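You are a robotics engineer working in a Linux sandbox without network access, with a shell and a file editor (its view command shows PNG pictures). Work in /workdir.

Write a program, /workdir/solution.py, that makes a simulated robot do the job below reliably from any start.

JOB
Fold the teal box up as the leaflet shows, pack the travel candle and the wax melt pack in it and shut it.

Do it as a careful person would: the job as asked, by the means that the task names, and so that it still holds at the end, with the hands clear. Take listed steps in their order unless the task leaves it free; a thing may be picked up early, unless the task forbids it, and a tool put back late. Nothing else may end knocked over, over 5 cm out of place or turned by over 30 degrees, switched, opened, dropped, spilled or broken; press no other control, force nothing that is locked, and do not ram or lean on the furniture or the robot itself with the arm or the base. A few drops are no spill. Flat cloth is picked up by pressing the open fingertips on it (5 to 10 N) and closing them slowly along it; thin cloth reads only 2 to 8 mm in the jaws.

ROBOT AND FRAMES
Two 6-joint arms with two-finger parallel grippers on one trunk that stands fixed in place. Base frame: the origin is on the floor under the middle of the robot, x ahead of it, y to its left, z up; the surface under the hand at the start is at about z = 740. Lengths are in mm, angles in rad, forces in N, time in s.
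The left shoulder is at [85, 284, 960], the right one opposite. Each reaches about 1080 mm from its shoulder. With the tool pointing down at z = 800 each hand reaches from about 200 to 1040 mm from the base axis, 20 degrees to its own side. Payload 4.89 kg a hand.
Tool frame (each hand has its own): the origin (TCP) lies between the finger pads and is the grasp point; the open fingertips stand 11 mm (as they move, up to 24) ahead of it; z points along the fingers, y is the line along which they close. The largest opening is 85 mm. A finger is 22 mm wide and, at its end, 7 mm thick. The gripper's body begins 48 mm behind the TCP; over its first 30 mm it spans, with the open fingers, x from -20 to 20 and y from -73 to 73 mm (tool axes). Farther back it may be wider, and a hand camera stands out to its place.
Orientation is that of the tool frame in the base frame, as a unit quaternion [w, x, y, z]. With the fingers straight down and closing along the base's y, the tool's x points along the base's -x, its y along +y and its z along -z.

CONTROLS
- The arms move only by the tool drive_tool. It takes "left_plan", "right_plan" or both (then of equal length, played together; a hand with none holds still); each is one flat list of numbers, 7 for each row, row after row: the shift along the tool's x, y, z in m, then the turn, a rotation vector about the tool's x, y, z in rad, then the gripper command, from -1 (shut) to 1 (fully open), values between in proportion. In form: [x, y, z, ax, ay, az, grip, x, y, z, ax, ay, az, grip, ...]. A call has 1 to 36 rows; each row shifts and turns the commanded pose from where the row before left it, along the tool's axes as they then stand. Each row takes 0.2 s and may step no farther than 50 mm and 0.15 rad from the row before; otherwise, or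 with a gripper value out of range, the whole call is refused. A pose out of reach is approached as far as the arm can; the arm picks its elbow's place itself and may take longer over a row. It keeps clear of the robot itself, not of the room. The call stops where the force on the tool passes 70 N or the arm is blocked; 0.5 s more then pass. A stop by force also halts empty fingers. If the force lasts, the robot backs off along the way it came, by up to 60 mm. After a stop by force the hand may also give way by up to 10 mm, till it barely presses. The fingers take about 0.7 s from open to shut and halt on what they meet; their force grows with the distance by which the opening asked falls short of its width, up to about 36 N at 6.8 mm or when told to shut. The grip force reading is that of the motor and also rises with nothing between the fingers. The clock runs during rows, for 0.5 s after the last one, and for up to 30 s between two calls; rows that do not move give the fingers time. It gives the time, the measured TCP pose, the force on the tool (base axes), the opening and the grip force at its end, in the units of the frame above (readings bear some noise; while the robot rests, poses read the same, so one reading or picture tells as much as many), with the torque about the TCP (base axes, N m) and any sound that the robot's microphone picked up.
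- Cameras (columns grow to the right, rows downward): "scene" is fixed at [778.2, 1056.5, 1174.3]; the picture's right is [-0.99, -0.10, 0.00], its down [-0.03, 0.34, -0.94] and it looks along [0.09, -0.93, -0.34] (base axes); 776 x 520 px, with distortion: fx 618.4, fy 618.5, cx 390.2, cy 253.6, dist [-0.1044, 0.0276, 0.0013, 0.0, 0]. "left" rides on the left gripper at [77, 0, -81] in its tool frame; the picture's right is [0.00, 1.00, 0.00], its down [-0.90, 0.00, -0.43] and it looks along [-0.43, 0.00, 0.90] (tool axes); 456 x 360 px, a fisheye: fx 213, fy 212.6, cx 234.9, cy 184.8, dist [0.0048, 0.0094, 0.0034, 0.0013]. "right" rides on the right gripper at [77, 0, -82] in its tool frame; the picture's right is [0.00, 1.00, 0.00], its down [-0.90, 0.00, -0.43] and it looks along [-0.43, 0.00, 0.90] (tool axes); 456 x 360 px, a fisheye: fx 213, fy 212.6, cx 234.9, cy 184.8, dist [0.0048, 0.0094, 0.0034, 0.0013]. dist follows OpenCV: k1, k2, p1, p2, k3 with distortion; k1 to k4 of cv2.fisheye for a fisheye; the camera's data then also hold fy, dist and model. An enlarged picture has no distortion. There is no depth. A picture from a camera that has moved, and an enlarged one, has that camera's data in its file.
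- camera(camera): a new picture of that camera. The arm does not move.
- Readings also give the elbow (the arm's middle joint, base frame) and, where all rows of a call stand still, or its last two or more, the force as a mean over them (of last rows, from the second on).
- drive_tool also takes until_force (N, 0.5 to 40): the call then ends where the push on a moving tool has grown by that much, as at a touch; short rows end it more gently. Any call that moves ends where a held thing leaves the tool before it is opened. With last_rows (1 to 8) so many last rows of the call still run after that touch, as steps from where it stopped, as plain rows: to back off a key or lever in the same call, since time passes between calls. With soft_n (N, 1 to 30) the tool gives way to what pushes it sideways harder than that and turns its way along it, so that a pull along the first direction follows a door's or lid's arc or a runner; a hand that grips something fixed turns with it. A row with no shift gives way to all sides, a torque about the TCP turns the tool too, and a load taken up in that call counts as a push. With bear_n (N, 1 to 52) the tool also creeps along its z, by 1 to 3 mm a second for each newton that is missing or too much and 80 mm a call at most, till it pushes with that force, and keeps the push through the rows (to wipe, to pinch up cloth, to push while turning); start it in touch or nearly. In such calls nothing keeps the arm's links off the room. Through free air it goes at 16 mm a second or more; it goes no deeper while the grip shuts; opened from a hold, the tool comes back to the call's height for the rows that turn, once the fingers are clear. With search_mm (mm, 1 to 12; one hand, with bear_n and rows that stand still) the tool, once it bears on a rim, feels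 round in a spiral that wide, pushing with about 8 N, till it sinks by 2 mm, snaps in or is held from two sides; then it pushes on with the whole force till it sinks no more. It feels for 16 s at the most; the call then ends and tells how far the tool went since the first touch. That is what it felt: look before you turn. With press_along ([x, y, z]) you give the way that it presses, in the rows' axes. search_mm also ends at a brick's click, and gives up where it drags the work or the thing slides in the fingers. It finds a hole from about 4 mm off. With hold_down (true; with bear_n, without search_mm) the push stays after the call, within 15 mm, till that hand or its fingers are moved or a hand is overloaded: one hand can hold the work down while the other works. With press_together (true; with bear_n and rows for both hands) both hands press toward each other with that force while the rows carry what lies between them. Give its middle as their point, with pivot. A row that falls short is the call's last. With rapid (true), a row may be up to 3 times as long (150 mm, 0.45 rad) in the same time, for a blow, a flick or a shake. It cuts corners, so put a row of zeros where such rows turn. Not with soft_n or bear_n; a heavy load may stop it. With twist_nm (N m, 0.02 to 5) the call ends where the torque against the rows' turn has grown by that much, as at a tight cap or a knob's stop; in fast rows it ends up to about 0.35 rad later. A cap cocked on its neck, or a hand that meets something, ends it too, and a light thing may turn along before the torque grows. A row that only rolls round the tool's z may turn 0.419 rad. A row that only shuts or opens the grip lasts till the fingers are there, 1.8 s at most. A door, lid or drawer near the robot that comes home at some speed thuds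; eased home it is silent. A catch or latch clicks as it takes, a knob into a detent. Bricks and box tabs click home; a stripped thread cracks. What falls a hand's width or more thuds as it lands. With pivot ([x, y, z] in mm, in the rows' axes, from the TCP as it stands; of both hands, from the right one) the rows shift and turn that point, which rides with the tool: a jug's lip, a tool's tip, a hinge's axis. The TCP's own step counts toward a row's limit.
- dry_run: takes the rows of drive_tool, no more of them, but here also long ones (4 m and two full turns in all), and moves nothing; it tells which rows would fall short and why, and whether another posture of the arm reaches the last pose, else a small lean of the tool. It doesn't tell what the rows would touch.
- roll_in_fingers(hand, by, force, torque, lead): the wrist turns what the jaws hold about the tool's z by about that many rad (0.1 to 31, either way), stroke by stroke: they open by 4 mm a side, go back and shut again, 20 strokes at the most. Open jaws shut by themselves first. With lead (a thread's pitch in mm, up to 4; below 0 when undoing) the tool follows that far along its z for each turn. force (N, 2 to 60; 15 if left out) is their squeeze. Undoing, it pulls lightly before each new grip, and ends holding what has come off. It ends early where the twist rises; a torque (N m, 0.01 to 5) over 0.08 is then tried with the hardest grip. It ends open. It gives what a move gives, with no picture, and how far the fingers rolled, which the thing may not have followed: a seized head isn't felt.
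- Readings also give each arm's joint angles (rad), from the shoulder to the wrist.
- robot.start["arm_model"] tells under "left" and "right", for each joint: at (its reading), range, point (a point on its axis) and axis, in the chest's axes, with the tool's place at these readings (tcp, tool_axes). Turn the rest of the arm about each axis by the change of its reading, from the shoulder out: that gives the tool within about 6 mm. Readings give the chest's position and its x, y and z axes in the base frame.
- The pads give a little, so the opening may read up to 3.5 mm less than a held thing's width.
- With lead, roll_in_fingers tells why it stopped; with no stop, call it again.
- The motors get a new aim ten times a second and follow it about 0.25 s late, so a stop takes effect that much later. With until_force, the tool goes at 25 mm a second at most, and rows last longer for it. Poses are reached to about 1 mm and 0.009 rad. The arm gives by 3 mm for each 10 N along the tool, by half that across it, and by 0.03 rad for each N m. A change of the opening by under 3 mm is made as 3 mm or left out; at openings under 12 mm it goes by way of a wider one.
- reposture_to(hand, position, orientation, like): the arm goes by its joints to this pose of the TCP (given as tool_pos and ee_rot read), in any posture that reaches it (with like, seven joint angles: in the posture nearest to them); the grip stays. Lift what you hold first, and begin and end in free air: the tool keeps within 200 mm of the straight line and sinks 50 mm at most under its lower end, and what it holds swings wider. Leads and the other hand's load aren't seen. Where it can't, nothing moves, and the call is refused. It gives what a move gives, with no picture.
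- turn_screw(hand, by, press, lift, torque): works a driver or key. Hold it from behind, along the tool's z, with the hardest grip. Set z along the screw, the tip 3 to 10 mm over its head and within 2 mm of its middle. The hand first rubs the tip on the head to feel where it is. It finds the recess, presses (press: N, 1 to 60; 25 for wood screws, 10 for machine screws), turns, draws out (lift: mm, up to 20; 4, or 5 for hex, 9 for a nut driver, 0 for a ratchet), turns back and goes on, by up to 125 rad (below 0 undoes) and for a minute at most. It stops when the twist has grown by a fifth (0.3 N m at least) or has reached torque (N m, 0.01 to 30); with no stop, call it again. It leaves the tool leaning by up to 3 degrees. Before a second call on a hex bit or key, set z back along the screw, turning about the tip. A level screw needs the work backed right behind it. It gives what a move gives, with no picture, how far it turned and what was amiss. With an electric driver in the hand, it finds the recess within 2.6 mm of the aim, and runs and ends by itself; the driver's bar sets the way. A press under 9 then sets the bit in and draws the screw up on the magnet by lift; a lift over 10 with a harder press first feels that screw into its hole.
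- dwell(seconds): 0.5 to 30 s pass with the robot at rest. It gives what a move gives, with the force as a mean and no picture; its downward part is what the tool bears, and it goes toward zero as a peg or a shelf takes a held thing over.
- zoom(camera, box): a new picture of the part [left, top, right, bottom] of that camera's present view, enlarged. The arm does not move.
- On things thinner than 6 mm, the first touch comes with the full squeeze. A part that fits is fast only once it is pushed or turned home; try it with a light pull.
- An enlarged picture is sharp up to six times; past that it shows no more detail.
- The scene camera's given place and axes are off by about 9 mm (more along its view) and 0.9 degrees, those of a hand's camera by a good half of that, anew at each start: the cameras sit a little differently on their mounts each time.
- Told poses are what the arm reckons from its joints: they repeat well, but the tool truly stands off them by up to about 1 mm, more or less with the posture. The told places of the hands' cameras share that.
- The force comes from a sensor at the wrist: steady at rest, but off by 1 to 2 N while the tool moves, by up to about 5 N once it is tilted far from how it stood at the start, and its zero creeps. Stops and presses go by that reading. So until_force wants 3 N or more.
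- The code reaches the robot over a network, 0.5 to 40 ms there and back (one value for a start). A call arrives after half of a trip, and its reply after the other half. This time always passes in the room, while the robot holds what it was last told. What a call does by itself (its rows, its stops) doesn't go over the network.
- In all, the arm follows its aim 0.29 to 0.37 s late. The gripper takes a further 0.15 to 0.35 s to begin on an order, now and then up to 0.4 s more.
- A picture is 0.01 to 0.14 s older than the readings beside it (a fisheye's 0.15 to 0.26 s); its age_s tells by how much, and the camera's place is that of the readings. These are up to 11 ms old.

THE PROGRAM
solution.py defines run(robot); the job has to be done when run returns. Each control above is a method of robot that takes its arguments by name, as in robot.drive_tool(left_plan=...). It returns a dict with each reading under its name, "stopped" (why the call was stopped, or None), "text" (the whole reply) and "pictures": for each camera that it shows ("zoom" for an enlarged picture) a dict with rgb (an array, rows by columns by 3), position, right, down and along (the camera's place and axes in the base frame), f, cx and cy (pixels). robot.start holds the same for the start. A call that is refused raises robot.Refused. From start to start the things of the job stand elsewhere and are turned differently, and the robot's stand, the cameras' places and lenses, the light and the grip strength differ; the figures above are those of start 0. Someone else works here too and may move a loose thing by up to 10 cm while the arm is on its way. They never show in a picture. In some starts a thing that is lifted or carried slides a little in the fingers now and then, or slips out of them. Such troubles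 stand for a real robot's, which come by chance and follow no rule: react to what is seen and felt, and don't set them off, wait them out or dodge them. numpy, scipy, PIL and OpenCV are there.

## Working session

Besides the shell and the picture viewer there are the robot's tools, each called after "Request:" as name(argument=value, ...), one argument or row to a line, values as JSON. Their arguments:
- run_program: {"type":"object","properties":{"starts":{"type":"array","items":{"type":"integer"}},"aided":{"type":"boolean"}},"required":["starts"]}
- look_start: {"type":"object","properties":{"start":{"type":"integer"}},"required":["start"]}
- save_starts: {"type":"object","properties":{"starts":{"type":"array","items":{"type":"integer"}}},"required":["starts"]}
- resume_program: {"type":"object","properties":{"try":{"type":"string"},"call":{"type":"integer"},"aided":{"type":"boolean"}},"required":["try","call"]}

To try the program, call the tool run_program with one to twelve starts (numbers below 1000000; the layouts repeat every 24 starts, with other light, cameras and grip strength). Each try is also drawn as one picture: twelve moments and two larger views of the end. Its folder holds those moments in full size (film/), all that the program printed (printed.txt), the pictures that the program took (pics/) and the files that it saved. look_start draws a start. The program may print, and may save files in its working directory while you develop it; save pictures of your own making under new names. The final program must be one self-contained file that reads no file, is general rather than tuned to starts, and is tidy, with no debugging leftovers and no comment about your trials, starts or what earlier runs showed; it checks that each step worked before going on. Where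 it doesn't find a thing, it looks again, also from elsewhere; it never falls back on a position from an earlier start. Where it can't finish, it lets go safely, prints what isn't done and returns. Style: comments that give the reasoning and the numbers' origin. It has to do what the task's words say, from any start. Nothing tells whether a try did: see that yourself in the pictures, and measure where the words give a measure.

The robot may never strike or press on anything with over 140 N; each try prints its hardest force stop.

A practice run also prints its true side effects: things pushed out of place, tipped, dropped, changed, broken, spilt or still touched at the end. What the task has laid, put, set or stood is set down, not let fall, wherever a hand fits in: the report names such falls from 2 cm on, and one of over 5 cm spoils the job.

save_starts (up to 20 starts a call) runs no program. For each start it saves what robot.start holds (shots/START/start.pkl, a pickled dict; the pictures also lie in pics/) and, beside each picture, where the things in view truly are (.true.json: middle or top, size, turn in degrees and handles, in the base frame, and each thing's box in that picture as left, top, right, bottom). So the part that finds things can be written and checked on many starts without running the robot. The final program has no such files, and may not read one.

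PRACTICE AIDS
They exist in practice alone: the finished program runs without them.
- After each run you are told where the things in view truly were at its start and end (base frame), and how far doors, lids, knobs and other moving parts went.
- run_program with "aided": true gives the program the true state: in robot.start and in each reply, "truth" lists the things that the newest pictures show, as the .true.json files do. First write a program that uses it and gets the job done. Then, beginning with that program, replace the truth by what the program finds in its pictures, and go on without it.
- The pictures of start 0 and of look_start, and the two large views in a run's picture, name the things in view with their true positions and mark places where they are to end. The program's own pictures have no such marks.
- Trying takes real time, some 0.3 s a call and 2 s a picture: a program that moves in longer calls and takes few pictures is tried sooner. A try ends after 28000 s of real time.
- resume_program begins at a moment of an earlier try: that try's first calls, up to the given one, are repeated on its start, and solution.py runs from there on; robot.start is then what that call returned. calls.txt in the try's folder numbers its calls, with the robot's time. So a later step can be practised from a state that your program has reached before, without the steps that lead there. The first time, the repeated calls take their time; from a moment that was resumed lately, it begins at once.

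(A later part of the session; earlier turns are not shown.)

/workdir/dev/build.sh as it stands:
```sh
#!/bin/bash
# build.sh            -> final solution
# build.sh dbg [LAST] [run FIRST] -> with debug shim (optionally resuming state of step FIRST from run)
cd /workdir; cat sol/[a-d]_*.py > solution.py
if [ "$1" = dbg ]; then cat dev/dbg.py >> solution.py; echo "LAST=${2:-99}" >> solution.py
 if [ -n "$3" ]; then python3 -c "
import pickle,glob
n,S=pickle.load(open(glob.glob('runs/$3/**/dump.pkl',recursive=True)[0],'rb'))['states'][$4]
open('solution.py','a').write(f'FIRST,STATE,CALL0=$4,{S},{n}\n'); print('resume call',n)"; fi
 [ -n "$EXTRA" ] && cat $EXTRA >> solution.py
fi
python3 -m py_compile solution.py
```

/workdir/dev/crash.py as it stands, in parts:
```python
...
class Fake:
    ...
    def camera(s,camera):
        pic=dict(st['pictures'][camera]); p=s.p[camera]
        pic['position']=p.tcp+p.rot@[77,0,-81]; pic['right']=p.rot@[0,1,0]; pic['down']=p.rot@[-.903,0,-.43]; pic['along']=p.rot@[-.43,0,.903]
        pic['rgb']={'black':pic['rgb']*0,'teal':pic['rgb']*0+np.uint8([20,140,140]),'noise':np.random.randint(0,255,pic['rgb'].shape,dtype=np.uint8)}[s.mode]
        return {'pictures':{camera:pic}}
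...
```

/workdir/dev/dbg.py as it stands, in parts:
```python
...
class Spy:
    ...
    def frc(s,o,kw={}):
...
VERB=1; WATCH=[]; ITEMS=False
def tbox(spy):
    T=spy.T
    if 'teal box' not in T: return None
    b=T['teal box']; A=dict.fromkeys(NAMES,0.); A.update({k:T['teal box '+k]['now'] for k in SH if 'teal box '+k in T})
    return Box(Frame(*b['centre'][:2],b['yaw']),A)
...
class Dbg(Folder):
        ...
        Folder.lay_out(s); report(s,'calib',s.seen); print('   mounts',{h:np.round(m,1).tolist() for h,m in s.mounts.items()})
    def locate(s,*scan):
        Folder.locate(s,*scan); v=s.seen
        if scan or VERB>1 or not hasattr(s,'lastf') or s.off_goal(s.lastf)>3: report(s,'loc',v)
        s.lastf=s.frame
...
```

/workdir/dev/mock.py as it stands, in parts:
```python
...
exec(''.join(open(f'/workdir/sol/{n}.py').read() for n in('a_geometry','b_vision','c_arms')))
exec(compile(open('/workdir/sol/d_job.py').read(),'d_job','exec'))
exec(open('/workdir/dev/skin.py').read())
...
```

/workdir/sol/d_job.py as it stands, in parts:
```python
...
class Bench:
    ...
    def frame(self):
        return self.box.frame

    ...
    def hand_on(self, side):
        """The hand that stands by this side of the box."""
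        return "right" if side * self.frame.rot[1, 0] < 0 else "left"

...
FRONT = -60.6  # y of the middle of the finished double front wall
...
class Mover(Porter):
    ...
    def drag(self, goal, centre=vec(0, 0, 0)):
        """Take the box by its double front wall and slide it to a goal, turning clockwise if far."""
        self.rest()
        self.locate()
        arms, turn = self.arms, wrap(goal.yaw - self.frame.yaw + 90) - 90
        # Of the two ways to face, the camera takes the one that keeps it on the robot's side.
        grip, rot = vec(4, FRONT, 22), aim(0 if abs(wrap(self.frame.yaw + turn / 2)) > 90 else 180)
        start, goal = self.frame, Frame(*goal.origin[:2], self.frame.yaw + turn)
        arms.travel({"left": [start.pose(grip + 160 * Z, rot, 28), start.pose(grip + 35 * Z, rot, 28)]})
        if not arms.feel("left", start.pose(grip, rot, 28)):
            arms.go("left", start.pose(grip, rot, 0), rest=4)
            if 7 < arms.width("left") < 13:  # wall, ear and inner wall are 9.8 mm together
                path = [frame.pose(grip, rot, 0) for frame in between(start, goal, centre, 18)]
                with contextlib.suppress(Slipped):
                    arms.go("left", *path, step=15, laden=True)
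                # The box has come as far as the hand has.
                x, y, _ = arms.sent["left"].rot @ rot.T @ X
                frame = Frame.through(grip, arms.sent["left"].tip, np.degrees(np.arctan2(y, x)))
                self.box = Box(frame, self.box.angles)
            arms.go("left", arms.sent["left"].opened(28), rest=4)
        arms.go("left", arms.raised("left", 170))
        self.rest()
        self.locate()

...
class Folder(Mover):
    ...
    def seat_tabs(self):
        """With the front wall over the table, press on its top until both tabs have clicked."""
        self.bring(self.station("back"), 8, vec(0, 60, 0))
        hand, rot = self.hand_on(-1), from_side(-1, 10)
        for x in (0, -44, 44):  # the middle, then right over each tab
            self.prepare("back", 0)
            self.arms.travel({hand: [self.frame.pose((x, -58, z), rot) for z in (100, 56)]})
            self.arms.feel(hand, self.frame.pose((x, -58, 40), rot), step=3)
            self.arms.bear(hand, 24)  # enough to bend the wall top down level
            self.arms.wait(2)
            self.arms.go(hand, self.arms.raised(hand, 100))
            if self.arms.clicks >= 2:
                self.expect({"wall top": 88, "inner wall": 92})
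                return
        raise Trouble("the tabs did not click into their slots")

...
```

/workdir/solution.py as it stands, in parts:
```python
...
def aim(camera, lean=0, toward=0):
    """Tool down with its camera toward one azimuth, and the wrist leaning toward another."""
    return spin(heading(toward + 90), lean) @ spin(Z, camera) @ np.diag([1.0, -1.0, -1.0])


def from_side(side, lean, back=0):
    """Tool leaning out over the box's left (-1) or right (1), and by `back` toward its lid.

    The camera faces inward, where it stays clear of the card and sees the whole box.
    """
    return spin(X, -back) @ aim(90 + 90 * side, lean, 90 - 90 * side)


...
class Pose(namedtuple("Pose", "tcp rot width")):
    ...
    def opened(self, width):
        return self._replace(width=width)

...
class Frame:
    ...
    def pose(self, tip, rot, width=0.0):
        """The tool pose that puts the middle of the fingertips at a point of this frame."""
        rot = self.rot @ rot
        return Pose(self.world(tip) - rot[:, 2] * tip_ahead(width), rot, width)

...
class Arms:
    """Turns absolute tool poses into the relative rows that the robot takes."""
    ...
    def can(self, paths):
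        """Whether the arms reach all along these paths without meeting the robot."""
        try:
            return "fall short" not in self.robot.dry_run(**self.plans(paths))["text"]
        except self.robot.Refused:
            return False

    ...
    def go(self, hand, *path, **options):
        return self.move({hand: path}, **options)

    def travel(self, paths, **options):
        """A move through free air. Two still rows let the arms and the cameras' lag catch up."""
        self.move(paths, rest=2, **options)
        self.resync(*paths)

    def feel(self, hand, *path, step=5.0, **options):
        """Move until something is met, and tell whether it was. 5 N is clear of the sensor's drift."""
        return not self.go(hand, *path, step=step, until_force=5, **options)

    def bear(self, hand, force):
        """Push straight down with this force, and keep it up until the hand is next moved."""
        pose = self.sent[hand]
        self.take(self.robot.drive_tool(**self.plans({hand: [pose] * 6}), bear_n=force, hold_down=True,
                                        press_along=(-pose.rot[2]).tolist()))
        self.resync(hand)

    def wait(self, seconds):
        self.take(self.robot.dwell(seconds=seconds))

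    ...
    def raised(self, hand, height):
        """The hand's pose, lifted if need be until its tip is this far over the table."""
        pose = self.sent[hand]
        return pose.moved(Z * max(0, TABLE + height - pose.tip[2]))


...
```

```bash
cd /workdir; python3 - <<'EOF'
def sub(fn, old, new):
    s=open(fn).read(); assert s.count(old)==1,(fn,old,s.count(old)); open(fn,'w').write(s.replace(old,new))
D='sol/d_job.py'
sub(D,'''        hand, rot = self.hand_on(-1), from_side(-1, 10)
''','''        # The fingertips' flat 22 mm lie across the 10 mm wall top, so they cannot slide off it.
        # They slope inward, to take it past level by as much as it springs back.
        hand, rot = self.hand_on(-1), aim(90, 10, 90)
''')
sub(D,'''self.frame.pose((x, -58, z), rot)''','''self.frame.pose((x, FRONT, z), rot)''')
sub(D,'''self.frame.pose((x, -58, 40), rot)''','''self.frame.pose((x, FRONT, 40), rot)''')
sub(D,'''            self.arms.bear(hand, 24)  # enough to bend the wall top down level
''','''            self.arms.bear(hand, 24)  # enough to bend the wall top's two creases
''')
sub(D,'''        arms.travel({"left": [start.pose(grip + 160 * Z, rot, 28), start.pose(grip + 35 * Z, rot, 28)]})
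''','''        # High enough to pass over a raised lid; an arm at full stretch has to come in lower.
        above = [start.pose(grip + height * Z, rot, 28) for height in (160, 110, 60)]
        above = next((pose for pose in above if arms.can({"left": [pose]})), above[-1])
        arms.travel({"left": [above, start.pose(grip + 35 * Z, rot, 28)]})
''')
sub(D,'''        arms.go("left", arms.raised("left", 170))
''','''        arms.go("left", arms.raised("left", 70))
''')
EOF
sed -i 's/^    def locate(s,\*scan):/    def locate(s,*scan):/' dev/mock.py; python3 dev/mock.py 475 645 2>&1 | cut -c1-170
cat sol/[a-d]_*.py dev/dbg.py > /tmp/base.py; cat > /tmp/seat.py <<'EOF'
def run(robot):
    spy=Spy(robot,217); globals().update(VERB=3,WATCH=['front wall','wall top','inner wall'])
    arms=Arms(spy); spy.camera(camera='left'); spy.frc(robot.start)
    arms.sent={h:p.opened(0) for h,p in arms.sent.items()}
    F=tbox(spy).frame; hand,rot='right',aim(90,10,90)
    arms.travel({hand:[F.pose((0,FRONT+OFF,z),rot) for z in(100,56)]})
    arms.feel(hand,F.pose((0,FRONT+OFF,40),rot),step=3)
    arms.bear(hand,24); arms.wait(2); arms.go(hand,arms.raised(hand,100)); arms.wait(5)
EOF
(cat /tmp/base.py /tmp/seat.py; echo OFF=6) > solution.py
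```

```text
## 475.0 2 lay the blank over the table's edge 9 s 3
## 475.0 3 raise the sides 64 s 21
    (4.4,) hold:437 < raise_sides:509 left ('pad', 'base')
    (4.1,) swing:456 < raise_sides:509 right ('pad', 'base')
    (4.1,) swing:461 < raise_sides:509 right ('pad', 'base')
    (4.4,) hold:437 < raise_sides:509 right ('pad', 'base')
    (4.1,) swing:456 < raise_sides:509 left ('pad', 'base')
    (4.1,) swing:461 < raise_sides:509 left ('pad', 'base')
## 475.0 4 turn in the front ears 59 s 39
## 475.0 5 roll the front wall over 42 s 53
    (2.6,) hold:437 < lock_front:530 left ('pad', 'base')
    (4.0,) hold:440 < lock_front:530 left ('body', 'left back ear')
    (4.0,) swing:452 < lock_front:532 left ('body', 'left back ear')
    (4.0,) swing:454 < lock_front:532 left ('body', 'left back ear')
    (1.0,) swing:454 < lock_front:532 right ('back', 'right front ear')
    (4.0,) lock_front:545 left ('body', 'left back ear')
    (-1.3,) lock_front:545 right ('pad', 'front wall')
    (-1.3,) lock_front:545 right ('pad', 'inner wall')
    (-1.5,) lock_front:545 right ('back', 'inner wall')
    (4.0,) lock_front:547 left ('body', 'left back ear')
    (-1.1,) lock_front:547 right ('pad', 'inner wall')
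    (-1.5,) lock_front:547 right ('pad', 'front wall')
    (3.1,) lock_front:547 right ('link', 'inner wall')
    (4.0,) lock_front:550 left ('body', 'left back ear')
    (-1.5,) lock_front:550 right ('pad', 'front wall')
    (-1.5,) lock_front:550 right ('link', 'inner wall')
    (-1.5,) lock_front:550 right ('back', 'front wall')
    (-1.4,) lock_front:550 right ('back', 'wall top')
    (4.0,) lock_front:552 left ('body', 'left back ear')
    (-1.5,) lock_front:552 right ('pad', 'front wall')
    (-1.3,) lock_front:552 right ('link', 'inner wall')
    (-1.5,) lock_front:552 right ('back', 'front wall')
    (4.0,) lock_front:553 left ('body', 'left back ear')
    (-0.5,) lock_front:553 right ('pad', 'right front ear')
    (4.0,) lock_front:558 left ('body', 'left back ear')
    (-1.5,) lock_front:558 right ('pad', 'front wall')
    (-1.4,) lock_front:558 right ('link', 'inner wall')
    (4.0,) lock_front:559 left ('body', 'left back ear')
    (4.8,) lock_front:559 right ('pad', 'front wall')
## 475.0 6 press its tabs home 43 s 66
    (-1.5,) seat_tabs:575 right ('pad', 'wall top')
    (-1.5,) seat_tabs:576 right ('pad', 'wall top')
## 475.0 7 turn in the back ears 61 s 84
## 475.0 8 raise the back wall 33 s 94
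## 475.0 9 fold the lid's wings and flap 145 s 138
    (-1.5,) fold_lid:604 left ('pad', 'lid')
    (-1.5,) fold_lid:604 left ('link', 'lid flap')
    (-1.5,) fold_lid:605 left ('pad', 'lid')
    (-1.5,) fold_lid:605 left ('link', 'lid')
    (-1.4,) fold_lid:605 left ('back', 'lid')
    (-1.5,) fold_lid:606 left ('link', 'lid')
    (-1.5,) fold_lid:607 left ('link', 'lid')
    (2.2,) stand_by:416 < prepare:422 < crease:612 < fold_lid:623 left ('pad', 'lid')
    (3.7,) hold:431 < crease:613 < fold_lid:623 left ('pad', 'lid')
    (-1.4,) hold:437 < crease:613 < fold_lid:623 left ('pad', 'lid')
    (2.9,) swing:456 < crease:617 < fold_lid:623 right ('pad', 'lid')
    (2.9,) swing:461 < crease:617 < fold_lid:623 right ('pad', 'lid')
    (2.2,) stand_by:416 < fold_lid:623 left ('pad', 'lid')
    (3.7,) hold:431 < crease:613 < fold_lid:623 right ('pad', 'lid')
    (-1.4,) hold:437 < crease:613 < fold_lid:623 right ('pad', 'lid')
    (2.9,) swing:456 < crease:617 < fold_lid:623 left ('pad', 'lid')
    (2.9,) swing:461 < crease:617 < fold_lid:623 left ('pad', 'lid')
    (2.2,) stand_by:416 < fold_lid:623 right ('pad', 'lid')
    (3.7,) hold:431 < crease:613 < fold_lid:628 right ('pad', 'lid')
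    (-1.4,) hold:437 < crease:613 < fold_lid:628 right ('pad', 'lid')
    (2.2,) stand_by:416 < fold_lid:628 right ('pad', 'lid')
    (2.6,) swing:452 < lift_lid:589 < fold_lid:630 right ('body', 'lid flap')
    (2.6,) swing:454 < lift_lid:589 < fold_lid:630 right ('body', 'lid flap')
    (2.6,) swing:461 < lift_lid:589 < fold_lid:630 right ('body', 'lid flap')
## 645.0 2 lay the blank over the table's edge 9 s 3
## 645.0 3 raise the sides 64 s 21
    (4.4,) hold:437 < raise_sides:509 left ('pad', 'base')
    (4.1,) swing:456 < raise_sides:509 right ('pad', 'base')
    (4.1,) swing:461 < raise_sides:509 right ('pad', 'base')
    (4.4,) hold:437 < raise_sides:509 right ('pad', 'base')
    (4.1,) swing:456 < raise_sides:509 left ('pad', 'base')
    (4.1,) swing:461 < raise_sides:509 left ('pad', 'base')
## 645.0 4 turn in the front ears 59 s 39
## 645.0 5 roll the front wall over 42 s 53
    (2.6,) hold:437 < lock_front:530 left ('pad', 'base')
    (4.0,) hold:440 < lock_front:530 left ('body', 'left back ear')
    (4.0,) swing:452 < lock_front:532 left ('body', 'left back ear')
    (4.0,) swing:454 < lock_front:532 left ('body', 'left back ear')
    (1.0,) swing:454 < lock_front:532 right ('back', 'right front ear')
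    (4.0,) lock_front:545 left ('body', 'left back ear')
    (-1.3,) lock_front:545 right ('pad', 'front wall')
    (-1.3,) lock_front:545 right ('pad', 'inner wall')
    (-1.5,) lock_front:545 right ('back', 'inner wall')
    (4.0,) lock_front:547 left ('body', 'left back ear')
    (-1.1,) lock_front:547 right ('pad', 'inner wall')
    (-1.5,) lock_front:547 right ('pad', 'front wall')
    (3.1,) lock_front:547 right ('link', 'inner wall')
    (4.0,) lock_front:550 left ('body', 'left back ear')
    (-1.5,) lock_front:550 right ('pad', 'front wall')
    (-1.5,) lock_front:550 right ('link', 'inner wall')
    (-1.5,) lock_front:550 right ('back', 'front wall')
    (-1.4,) lock_front:550 right ('back', 'wall top')
    (4.0,) lock_front:552 left ('body', 'left back ear')
    (-1.5,) lock_front:552 right ('pad', 'front wall')
    (-1.3,) lock_front:552 right ('link', 'inner wall')
    (-1.5,) lock_front:552 right ('back', 'front wall')
    (4.0,) lock_front:553 left ('body', 'left back ear')
    (-0.5,) lock_front:553 right ('pad', 'right front ear')
    (4.0,) lock_front:558 left ('body', 'left back ear')
    (-1.5,) lock_front:558 right ('pad', 'front wall')
    (-1.4,) lock_front:558 right ('link', 'inner wall')
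    (4.0,) lock_front:559 left ('body', 'left back ear')
    (4.8,) lock_front:559 right ('pad', 'front wall')
## 645.0 6 press its tabs home 43 s 66
    (-1.5,) seat_tabs:575 right ('pad', 'wall top')
    (-1.5,) seat_tabs:576 right ('pad', 'wall top')
## 645.0 7 turn in the back ears 61 s 84
## 645.0 8 raise the back wall 33 s 94
## 645.0 9 fold the lid's wings and flap 145 s 138
    (-1.5,) fold_lid:604 left ('pad', 'lid')
    (-1.5,) fold_lid:604 left ('link', 'lid flap')
    (-1.5,) fold_lid:605 left ('pad', 'lid')
    (-1.5,) fold_lid:605 left ('link', 'lid')
    (-1.4,) fold_lid:605 left ('back', 'lid')
    (-1.5,) fold_lid:606 left ('link', 'lid')
    (-1.5,) fold_lid:607 left ('link', 'lid')
    (2.2,) stand_by:416 < prepare:422 < crease:612 < fold_lid:623 left ('pad', 'lid')
    (3.7,) hold:431 < crease:613 < fold_lid:623 left ('pad', 'lid')
    (-1.4,) hold:437 < crease:613 < fold_lid:623 left ('pad', 'lid')
    (2.9,) swing:456 < crease:617 < fold_lid:623 right ('pad', 'lid')
    (2.9,) swing:461 < crease:617 < fold_lid:623 right ('pad', 'lid')
    (2.2,) stand_by:416 < fold_lid:623 left ('pad', 'lid')
    (3.7,) hold:431 < crease:613 < fold_lid:623 right ('pad', 'lid')
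    (-1.4,) hold:437 < crease:613 < fold_lid:623 right ('pad', 'lid')
    (2.9,) swing:456 < crease:617 < fold_lid:623 left ('pad', 'lid')
    (2.9,) swing:461 < crease:617 < fold_lid:623 left ('pad', 'lid')
    (2.2,) stand_by:416 < fold_lid:623 right ('pad', 'lid')
    (3.7,) hold:431 < crease:613 < fold_lid:628 right ('pad', 'lid')
    (-1.4,) hold:437 < crease:613 < fold_lid:628 right ('pad', 'lid')
    (2.2,) stand_by:416 < fold_lid:628 right ('pad', 'lid')
    (2.6,) swing:452 < lift_lid:589 < fold_lid:630 right ('body', 'lid flap')
    (2.6,) swing:454 < lift_lid:589 < fold_lid:630 right ('body', 'lid flap')
    (2.6,) swing:461 < lift_lid:589 < fold_lid:630 right ('body', 'lid flap')
```

Request:
resume_program(
  try="054_start109",
  call=217,
  aided=true,
)

```text
start 109: the program ran to its end; ended at 385 s after 7 calls; force stops 0; side effects: none; picture: runs/056_start109/film.png
truly, at the start (base frame, mm): teal box middle [777.0, 95.0, 741.0], turned 22.0 degrees; travel candle middle [1005.0, 93.0, 754.0], turned 119.0 degrees; teal box inside top [776.0, 96.0, 743.0], turned 22.0 degrees; wax melt pack middle [1002.0, -79.0, 751.0], turned 88.0 degrees; teal box left lid wing middle [628.0, 215.0, 741.0], turned to 0.0 degrees (shut 90.0, open 0.0); teal box lid flap middle [686.0, 316.0, 741.0], turned to 0.0 degrees (shut 90.0, open 0.0); teal box lid middle [714.0, 247.0, 741.0], turned to -0.0 degrees (shut 90.0, open 0.0); teal box left back ear middle [650.0, 134.0, 741.0], turned to 0.0 degrees (shut 90.0, open 0.0); teal box left front ear middle [715.0, -24.0, 741.0], turned to -0.0 degrees (shut 90.0, open 0.0); teal box back wall middle [744.0, 173.0, 741.0], turned to -0.0 degrees (shut 90.0, open 0.0); teal box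 right lid wing middle [799.0, 284.0, 741.0], turned to 0.0 degrees (shut 90.0, open 0.0); teal box inner wall middle [826.0, -27.0, 741.0], turned to 0.0 degrees (shut 90.0, open 0.0); teal box left side middle [682.0, 56.0, 741.0], turned to 0.0 degrees (shut 90.0, open 0.0); teal box wall top middle [818.0, -6.0, 741.0], turned to -0.0 degrees (shut 90.0, open 0.0); teal box front wall middle [809.0, 16.0, 741.0], turned to -0.0 degrees (shut 90.0, open 0.0); teal box right back ear middle [839.0, 211.0, 741.0], turned to 0.0 degrees (shut 90.0, open 0.0)
truly, at the end (base frame, mm): teal box middle [777.0, -1.0, 742.0], turned 90.0 degrees; travel candle middle [821.0, 419.0, 754.0], turned 119.0 degrees; teal box inside top [776.0, -1.0, 743.0], turned 90.0 degrees; wax melt pack middle [737.0, -342.0, 751.0], turned 88.0 degrees; teal box wall top middle [838.0, -1.0, 782.0], turned to 91.5 degrees (shut 90.0, open 0.0); teal box inner wall middle [834.0, -1.0, 762.0], turned to 87.5 degrees (shut 90.0, open 0.0); teal box front wall middle [842.0, -1.0, 762.0], turned to 89.3 degrees (shut 90.0, open 0.0); teal box left side middle [777.0, -83.0, 762.0], turned to 89.2 degrees (shut 90.0, open 0.0); teal box right side middle [777.0, 81.0, 762.0], turned to 89.2 degrees (shut 90.0, open 0.0); teal box right back ear middle [695.0, 88.0, 762.0], turned to -17.7 degrees (shut 90.0, open 0.0); teal box back wall middle [692.0, -1.0, 742.0], turned to -0.0 degrees (shut 90.0, open 0.0); teal box left back ear middle [694.0, -89.0, 762.0], turned to -15.8 degrees (shut 90.0, open 0.0); teal box right lid wing middle [611.0, 92.0, 742.0], turned to 0.2 degrees (shut 90.0, open 0.0); teal box lid middle [613.0, 0.0, 742.0], turned to 0.1 degrees (shut 90.0, open 0.0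); teal box left lid wing middle [610.0, -93.0, 742.0], turned to 0.0 degrees (shut 90.0, open 0.0); teal box lid flap middle [538.0, 0.0, 742.0], turned to 0.0 degrees (shut 90.0, open 0.0)
truly, parts that move: teal box left lid wing turns from 90 (shut) to 0 (open) degrees: 0 at the start, 0 to 0 on the way, 0 at the end; teal box lid flap turns from 90 (shut) to 0 (open) degrees: 0 at the start, 0 to 0 on the way, 0 at the end; teal box lid turns from 90 (shut) to 0 (open) degrees: -0 at the start, -0 to 0.1 on the way, 0.1 at the end; teal box left back ear turns from 90 (shut) to 0 (open) degrees: 0 at the start, -35.3 to 0 on the way, -15.8 at the end; teal box left front ear turns from 90 (shut) to 0 (open) degrees: -0 at the start, -35.4 to 155.4 on the way, 89.5 at the end; teal box back wall turns from 90 (shut) to 0 (open) degrees: -0 at the start, -0.2 to -0 on the way, -0 at the end; teal box right lid wing turns from 90 (shut) to 0 (open) degrees: 0 at the start, 0 to 0.2 on the way, 0.2 at the end; teal box inner wall turns from 90 (shut) to 0 (open) degrees: 0 at the start, 0 to 108.6 on the way, 87.5 at the end
   c218 t368 L(160,0,101)w0 F(0,2,-2) R(-160,3,100)w0 F(0,2,-1) box(777,-1,90) FW89 WT78 IW100
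   c219 t372 L(159,0,101)w0 F(0,2,-2) R(-0,-55,56)w0 F(1,0,0) box(777,-1,90) FW89 WT78 IW100
   c220 HEARD click, click
   c220 t374 L(160,0,101)w0 F(0,2,-2) R(-0,-55,44)w0 F(-0,-0,1) box(777,-1,90) FW89 WT81 IW98
   c221 t376 L(159,1,102)w0 F(0,2,-2) R(-0,-56,42)w0 F(-2,4,23) box(777,-1,90) tilt1 FW89 WT90 IW89
   c222 t379 L(160,1,102)w0 F(0,2,-2) R(-0,-56,42)w0 F(-1,4,22) box(777,-1,90) tilt1 FW89 WT92 IW88
   c223 t380 L(160,0,101)w0 F(0,2,-1) R(-0,-55,86)w0 F(0,1,-1) box(777,-1,90) FW89 WT92 IW88
   c224 t385 L(160,0,101)w0 F(-0,2,-1) R(-0,-55,86)w0 F(-0,1,-1) box(777,-1,90) FW89 WT92 IW88
```

```bash
cd /workdir; sed -i 's/arms.go("left", arms.raised("left", 70))/arms.go("left", arms.raised("left", 170))/' sol/d_job.py; (cat /tmp/base.py /tmp/seat.py; echo OFF=-5) > solution.py
```

```text
(no output)
```

Request:
resume_program(
  try="054_start109",
  call=217,
  aided=true,
)

```text
start 109: the program ran to its end; ended at 385 s after 7 calls; force stops 0; side effects: none; picture: runs/057_start109/film.png
truly, at the start (base frame, mm): teal box middle [777.0, 95.0, 741.0], turned 22.0 degrees; travel candle middle [1005.0, 93.0, 754.0], turned 119.0 degrees; teal box inside top [776.0, 96.0, 743.0], turned 22.0 degrees; wax melt pack middle [1002.0, -79.0, 751.0], turned 88.0 degrees; teal box left lid wing middle [628.0, 215.0, 741.0], turned to 0.0 degrees (shut 90.0, open 0.0); teal box lid flap middle [686.0, 316.0, 741.0], turned to 0.0 degrees (shut 90.0, open 0.0); teal box lid middle [714.0, 247.0, 741.0], turned to -0.0 degrees (shut 90.0, open 0.0); teal box left back ear middle [650.0, 134.0, 741.0], turned to 0.0 degrees (shut 90.0, open 0.0); teal box left front ear middle [715.0, -24.0, 741.0], turned to -0.0 degrees (shut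 90.0, open 0.0); teal box back wall middle [744.0, 173.0, 741.0], turned to -0.0 degrees (shut 90.0, open 0.0); teal box right lid wing middle [799.0, 284.0, 741.0], turned to 0.0 degrees (shut 90.0, open 0.0); teal box inner wall middle [826.0, -27.0, 741.0], turned to 0.0 degrees (shut 90.0, open 0.0); teal box left side middle [682.0, 56.0, 741.0], turned to 0.0 degrees (shut 90.0, open 0.0); teal box wall top middle [818.0, -6.0, 741.0], turned to -0.0 degrees (shut 90.0, open 0.0); teal box front wall middle [809.0, 16.0, 741.0], turned to -0.0 degrees (shut 90.0, open 0.0); teal box right back ear middle [839.0, 211.0, 741.0], turned to 0.0 degrees (shut 90.0, open 0.0)
truly, at the end (base frame, mm): teal box middle [777.0, -1.0, 742.0], turned 90.0 degrees; travel candle middle [821.0, 419.0, 754.0], turned 119.0 degrees; teal box inside top [775.0, -1.0, 743.0], turned 90.0 degrees; wax melt pack middle [737.0, -342.0, 751.0], turned 88.0 degrees; teal box wall top middle [838.0, -1.0, 782.0], turned to 91.6 degrees (shut 90.0, open 0.0); teal box front wall middle [842.0, -1.0, 762.0], turned to 89.3 degrees (shut 90.0, open 0.0); teal box inner wall middle [834.0, -1.0, 762.0], turned to 87.4 degrees (shut 90.0, open 0.0); teal box right side middle [777.0, 81.0, 762.0], turned to 89.2 degrees (shut 90.0, open 0.0); teal box left side middle [777.0, -83.0, 762.0], turned to 89.2 degrees (shut 90.0, open 0.0); teal box right back ear middle [694.0, 88.0, 762.0], turned to -17.7 degrees (shut 90.0, open 0.0); teal box back wall middle [692.0, -1.0, 742.0], turned to -0.1 degrees (shut 90.0, open 0.0); teal box left back ear middle [694.0, -89.0, 762.0], turned to -15.8 degrees (shut 90.0, open 0.0); teal box right lid wing middle [611.0, 92.0, 742.0], turned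 to 0.2 degrees (shut 90.0, open 0.0); teal box lid middle [613.0, 0.0, 742.0], turned to 0.1 degrees (shut 90.0, open 0.0); teal box left lid wing middle [610.0, -93.0, 742.0], turned to 0.0 degrees (shut 90.0, open 0.0); teal box lid flap middle [538.0, 0.0, 742.0], turned to 0.0 degrees (shut 90.0, open 0.0)
truly, parts that move: teal box left lid wing turns from 90 (shut) to 0 (open) degrees: 0 at the start, 0 to 0 on the way, 0 at the end; teal box lid flap turns from 90 (shut) to 0 (open) degrees: 0 at the start, 0 to 0 on the way, 0 at the end; teal box lid turns from 90 (shut) to 0 (open) degrees: -0 at the start, -0 to 0.1 on the way, 0.1 at the end; teal box left back ear turns from 90 (shut) to 0 (open) degrees: 0 at the start, -15.8 to 0 on the way, -15.8 at the end; teal box left front ear turns from 90 (shut) to 0 (open) degrees: -0 at the start, -0 to -0 on the way, -0 at the end; teal box back wall turns from 90 (shut) to 0 (open) degrees: -0 at the start, -0.2 to -0 on the way, -0.1 at the end; teal box right lid wing turns from 90 (shut) to 0 (open) degrees: 0 at the start, 0 to 0.2 on the way, 0.2 at the end; teal box inner wall turns from 90 (shut) to 0 (open) degrees: 0 at the start, 0 to 100.3 on the way, 87.4 at the end
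   c218 t368 L(160,0,101)w0 F(0,2,-2) R(-160,3,100)w0 F(0,2,-1) box(777,-1,90) FW89 WT78 IW100
   c219 t372 L(160,0,101)w0 F(1,1,-2) R(-0,-66,55)w0 F(1,0,1) box(777,-1,90) FW89 WT78 IW100
   c220 HEARD click, click
   c220 t374 L(160,0,101)w0 F(0,2,-2) R(-0,-66,46)w0 F(-0,1,1) box(777,-1,90) FW89 WT81 IW98
   c221 t376 L(160,1,102)w0 F(0,2,-2) R(-0,-66,44)w0 F(-3,4,23) box(777,-1,90) tilt1 FW89 WT90 IW89
   c222 t379 L(160,1,102)w0 F(1,1,-2) R(0,-66,44)w0 F(-2,4,23) box(777,-1,90) FW89 WT92 IW88
   c223 t380 L(160,0,101)w0 F(1,2,-2) R(0,-66,87)w0 F(0,1,-0) box(777,-1,90) FW89 WT92 IW87
   c224 t385 L(160,0,101)w0 F(1,2,-2) R(0,-66,87)w0 F(-0,1,-0) box(777,-1,90) FW89 WT92 IW87
```

```bash
cd /workdir; dev/build.sh; grep -c "DEBUG" solution.py; awk 'length>120' solution.py | wc -l; md5sum solution.py; cp solution.py dev/old/final_v2.py
```

```text
0
0
6780ba81da1c372d7a29a799450f7d7a  solution.py
```

Request:
run_program(
  starts=[112,113,114,115,116,117,118,119,120,121,122,133],
)

```text
start 112: the program ran to its end; ended at 822 s after 423 calls; force stops 0; side effects: none; picture: runs/058_start112/film.png
truly, at the start (base frame, mm): teal box middle [830.0, 32.0, 741.0], turned 60.0 degrees; travel candle middle [926.0, 209.0, 754.0], turned 43.0 degrees; teal box inside top [828.0, 33.0, 743.0], turned 60.0 degrees; wax melt pack middle [785.0, -204.0, 751.0], turned 12.0 degrees; teal box left back ear middle [706.0, -14.0, 741.0], turned to 0.0 degrees (shut 90.0, open 0.0); teal box lid flap middle [622.0, 151.0, 741.0], turned to 0.0 degrees (shut 90.0, open 0.0); teal box left side middle [779.0, -56.0, 741.0], turned to 0.0 degrees (shut 90.0, open 0.0); teal box left lid wing middle [639.0, 35.0, 741.0], turned to 0.0 degrees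 (shut 90.0, open 0.0); teal box left front ear middle [854.0, -99.0, 741.0], turned to -0.0 degrees (shut 90.0, open 0.0); teal box lid middle [687.0, 114.0, 741.0], turned to -0.0 degrees (shut 90.0, open 0.0); teal box right lid wing middle [731.0, 195.0, 741.0], turned to 0.0 degrees (shut 90.0, open 0.0); teal box back wall middle [756.0, 75.0, 741.0], turned to -0.0 degrees (shut 90.0, open 0.0); teal box front wall middle [903.0, -10.0, 741.0], turned to -0.0 degrees (shut 90.0, open 0.0); teal box right back ear middle [808.0, 163.0, 741.0], turned to 0.0 degrees (shut 90.0, open 0.0); teal box wall top middle [924.0, -21.0, 741.0], turned to -0.0 degrees (shut 90.0, open 0.0)
truly, at the end (base frame, mm): teal box inside top [650.0, -27.0, 743.0], turned 0.0 degrees; teal box wall top middle [651.0, -90.0, 782.0], turned to 92.1 degrees (shut 90.0, open 0.0); teal box front wall middle [651.0, -93.0, 762.0], turned to 89.3 degrees (shut 90.0, open 0.0); teal box inner wall middle [651.0, -86.0, 762.0], turned to 86.9 degrees (shut 90.0, open 0.0); teal box lid flap middle [651.0, -82.0, 766.0], turned to 85.9 degrees (shut 90.0, open 0.0); teal box back wall middle [650.0, 36.0, 762.0], turned to 86.9 degrees (shut 90.0, open 0.0); teal box lid middle [650.0, -22.0, 782.0], turned to 93.4 degrees (shut 90.0, open 0.0); teal box left side middle [569.0, -29.0, 762.0], turned to 90.6 degrees (shut 90.0, open 0.0); teal box left lid wing middle [574.0, -24.0, 767.0], turned to 93.3 degrees (shut 90.0, open 0.0); teal box right side middle [732.0, -29.0, 762.0], turned to 89.6 degrees (shut 90.0, open 0.0)
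truly, parts that move: teal box left back ear turns from 90 (shut) to 0 (open) degrees: 0 at the start, -66.5 to 154.9 on the way, 89.3 at the end; teal box lid flap turns from 90 (shut) to 0 (open) degrees: 0 at the start, 0 to 99.7 on the way, 85.9 at the end; teal box left side turns from 90 (shut) to 0 (open) degrees: 0 at the start, 0 to 157 on the way, 90.6 at the end; teal box left lid wing turns from 90 (shut) to 0 (open) degrees: 0 at the start, 0 to 160.8 on the way, 93.3 at the end; teal box left front ear turns from 90 (shut) to 0 (open) degrees: -0 at the start, -66.5 to 154.8 on the way, 89.5 at the end; teal box lid turns from 90 (shut) to 0 (open) degrees: -0 at the start, -1.9 to 93.4 on the way, 93.4 at the end; teal box right lid wing turns from 90 (shut) to 0 (open) degrees: 0 at the start, 0 to 161.4 on the way, 93.5 at the end; teal box back wall turns from 90 (shut) to 0 (open) degrees: -0 at the start, -0.2 to 90.6 on the way, 86.9 at the end
The wax melt pack slipped out of the fingers
The box is folded, packed and shut.

start 113: the program ran to its end; ended at 777 s after 396 calls; force stops 0; side effects: none; picture: runs/058_start113/film.png
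truly, at the start (base frame, mm): teal box middle [759.0, 154.0, 741.0], turned -127.0 degrees; travel candle middle [942.0, 380.0, 754.0], turned -87.0 degrees; teal box inside top [761.0, 153.0, 743.0], turned -127.0 degrees; wax melt pack middle [945.0, -148.0, 751.0], turned 101.0 degrees; teal box inner wall middle [654.0, 234.0, 741.0], turned to 0.0 degrees (shut 90.0, open 0.0); teal box left front ear middle [752.0, 288.0, 741.0], turned to -0.0 degrees (shut 90.0, open 0.0); teal box wall top middle [673.0, 220.0, 741.0], turned to -0.0 degrees (shut 90.0, open 0.0); teal box front wall middle [692.0, 206.0, 741.0], turned to -0.0 degrees (shut 90.0, open 0.0); teal box left side middle [821.0, 236.0, 741.0], turned to 0.0 degrees (shut 90.0, open 0.0); teal box right front ear middle [629.0, 125.0, 741.0], turned to -0.0 degrees (shut 90.0, open 0.0); teal box right lid wing middle [837.0, -20.0, 741.0], turned to 0.0 degrees (shut 90.0, open 0.0); teal box right back ear middle [765.0, 22.0, 741.0], turned to 0.0 degrees (shut 90.0, open 0.0); teal box right side middle [698.0, 73.0, 741.0], turned to 0.0 degrees (shut 90.0, open 0.0); teal box left back ear middle [888.0, 185.0, 741.0], turned to 0.0 degrees (shut 90.0, open 0.0); teal box back wall middle [827.0, 103.0, 741.0], turned to -0.0 degrees (shut 90.0, open 0.0)
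truly, at the end (base frame, mm): teal box middle [701.0, -31.0, 741.0], turned 0.0 degrees; teal box inside top [701.0, -29.0, 743.0], turned 0.0 degrees; teal box wall top middle [701.0, -92.0, 782.0], turned to 93.0 degrees (shut 90.0, open 0.0); teal box front wall middle [701.0, -95.0, 762.0], turned to 89.3 degrees (shut 90.0, open 0.0); teal box lid flap middle [701.0, -83.0, 769.0], turned to 87.2 degrees (shut 90.0, open 0.0); teal box lid middle [701.0, -23.0, 784.0], turned to 91.8 degrees (shut 90.0, open 0.0); teal box left lid wing middle [625.0, -27.0, 769.0], turned to 91.7 degrees (shut 90.0, open 0.0); teal box left side middle [620.0, -31.0, 762.0], turned to 89.7 degrees (shut 90.0, open 0.0); teal box back wall middle [701.0, 35.0, 762.0], turned to 86.7 degrees (shut 90.0, open 0.0); teal box right side middle [783.0, -30.0, 762.0], turned to 90.0 degrees (shut 90.0, open 0.0)
truly, parts that move: teal box inner wall turns from 90 (shut) to 0 (open) degrees: 0 at the start, 0 to 108.5 on the way, 86 at the end; teal box left front ear turns from 90 (shut) to 0 (open) degrees: -0 at the start, -43.7 to 154.9 on the way, 89.5 at the end; teal box wall top turns from 90 (shut) to 0 (open) degrees: -0 at the start, -0 to 98.3 on the way, 93 at the end; teal box front wall turns from 90 (shut) to 0 (open) degrees: -0 at the start, -0.1 to 90.7 on the way, 89.3 at the end; teal box left side turns from 90 (shut) to 0 (open) degrees: 0 at the start, 0 to 150.4 on the way, 89.7 at the end; teal box right front ear turns from 90 (shut) to 0 (open) degrees: -0 at the start, -58.5 to 154.7 on the way, 89.5 at the end; teal box right lid wing turns from 90 (shut) to 0 (open) degrees: 0 at the start, 0 to 157.2 on the way, 91.2 at the end; teal box right back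 ear turns from 90 (shut) to 0 (open) degrees: 0 at the start, -58.5 to 155.2 on the way, 89.3 at the end
The box is folded, packed and shut.

start 114: the program ran to its end; ended at 765 s after 388 calls; force stops 0; side effects: none; picture: runs/058_start114/film.png
truly, at the start (base frame, mm): teal box middle [713.0, 0.0, 741.0], turned -154.0 degrees; travel candle middle [932.0, 168.0, 754.0], turned -4.0 degrees; teal box inside top [714.0, -1.0, 743.0], turned -154.0 degrees; wax melt pack middle [967.0, 31.0, 751.0], turned -104.0 degrees; teal box right back ear middle [659.0, -120.0, 741.0], turned to 0.0 degrees (shut 90.0, open 0.0); teal box right side middle [622.0, -45.0, 741.0], turned to 0.0 degrees (shut 90.0, open 0.0); teal box right lid wing middle [704.0, -190.0, 741.0], turned to 0.0 degrees (shut 90.0, open 0.0); teal box right front ear middle [584.0, 33.0, 741.0], turned to -0.0 degrees (shut 90.0, open 0.0); teal box back wall middle [751.0, -76.0, 741.0], turned to -0.0 degrees (shut 90.0, open 0.0); teal box inner wall middle [655.0, 119.0, 741.0], turned to 0.0 degrees (shut 90.0, open 0.0); teal box lid middle [786.0, -147.0, 741.0], turned to -0.0 degrees (shut 90.0, open 0.0); teal box wall top middle [666.0, 98.0, 741.0], turned to -0.0 degrees (shut 90.0, open 0.0); teal box left front ear middle [767.0, 123.0, 741.0], turned to -0.0 degrees (shut 90.0, open 0.0); teal box front wall middle [676.0, 76.0, 741.0], turned to -0.0 degrees (shut 90.0, open 0.0); teal box lid flap middle [818.0, -215.0, 741.0], turned to 0.0 degrees (shut 90.0, open 0.0); teal box left back ear middle [842.0, -30.0, 741.0], turned to 0.0 degrees (shut 90.0, open 0.0)
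truly, at the end (base frame, mm): teal box middle [699.0, -31.0, 741.0], turned 0.0 degrees; teal box inside top [699.0, -30.0, 743.0], turned 0.0 degrees; teal box wall top middle [699.0, -92.0, 782.0], turned to 91.1 degrees (shut 90.0, open 0.0); teal box front wall middle [699.0, -96.0, 762.0], turned to 89.3 degrees (shut 90.0, open 0.0); teal box lid flap middle [699.0, -84.0, 772.0], turned to 88.1 degrees (shut 90.0, open 0.0); teal box left lid wing middle [623.0, -27.0, 770.0], turned to 93.3 degrees (shut 90.0, open 0.0); teal box lid middle [699.0, -24.0, 785.0], turned to 90.6 degrees (shut 90.0, open 0.0); teal box left side middle [618.0, -31.0, 762.0], turned to 90.6 degrees (shut 90.0, open 0.0); teal box back wall middle [699.0, 34.0, 762.0], turned to 86.6 degrees (shut 90.0, open 0.0); teal box right side middle [781.0, -31.0, 762.0], turned to 89.4 degrees (shut 90.0, open 0.0)
truly, parts that move: teal box right back ear turns from 90 (shut) to 0 (open) degrees: 0 at the start, -43.9 to 154.4 on the way, 89.2 at the end; teal box right side turns from 90 (shut) to 0 (open) degrees: 0 at the start, 0 to 150.5 on the way, 89.4 at the end; teal box right lid wing turns from 90 (shut) to 0 (open) degrees: 0 at the start, 0 to 158.6 on the way, 91.3 at the end; teal box right front ear turns from 90 (shut) to 0 (open) degrees: -0 at the start, -43.9 to 155.3 on the way, 89.5 at the end; teal box back wall turns from 90 (shut) to 0 (open) degrees: -0 at the start, -0.2 to 90.7 on the way, 86.6 at the end; teal box inner wall turns from 90 (shut) to 0 (open) degrees: 0 at the start, 0 to 108.3 on the way, 87.9 at the end; teal box lid turns from 90 (shut) to 0 (open) degrees: -0 at the start, -1.9 to 90.6 on the way, 90.6 at the end; teal box wall top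 turns from 90 (shut) to 0 (open) degrees: -0 at the start, -0 to 98.7 on the way, 91.1 at the end
The box is folded, packed and shut.

start 115: the program ran to its end; ended at 713 s after 365 calls; force stops 0; side effects: none; picture: runs/058_start115/film.png
truly, at the start (base frame, mm): teal box middle [720.0, -17.0, 741.0], turned -99.0 degrees; travel candle middle [789.0, 356.0, 754.0], turned 40.0 degrees; teal box inside top [722.0, -18.0, 743.0], turned -99.0 degrees; wax melt pack middle [746.0, -217.0, 751.0], turned -139.0 degrees; teal box right front ear middle [618.0, -105.0, 741.0], turned to -0.0 degrees (shut 90.0, open 0.0); teal box left front ear middle [651.0, 97.0, 741.0], turned to -0.0 degrees (shut 90.0, open 0.0); teal box right side middle [704.0, -118.0, 741.0], turned to 0.0 degrees (shut 90.0, open 0.0); teal box inner wall middle [589.0, 3.0, 741.0], turned to 0.0 degrees (shut 90.0, open 0.0); teal box wall top middle [613.0, 0.0, 741.0], turned to -0.0 degrees (shut 90.0, open 0.0); teal box front wall middle [636.0, -4.0, 741.0], turned to -0.0 degrees (shut 90.0, open 0.0); teal box left side middle [736.0, 83.0, 741.0], turned to 0.0 degrees (shut 90.0, open 0.0); teal box right back ear middle [787.0, -131.0, 741.0], turned to 0.0 degrees (shut 90.0, open 0.0); teal box left back ear middle [819.0, 70.0, 741.0], turned to 0.0 degrees (shut 90.0, open 0.0); teal box back wall middle [804.0, -31.0, 741.0], turned to -0.0 degrees (shut 90.0, open 0.0)
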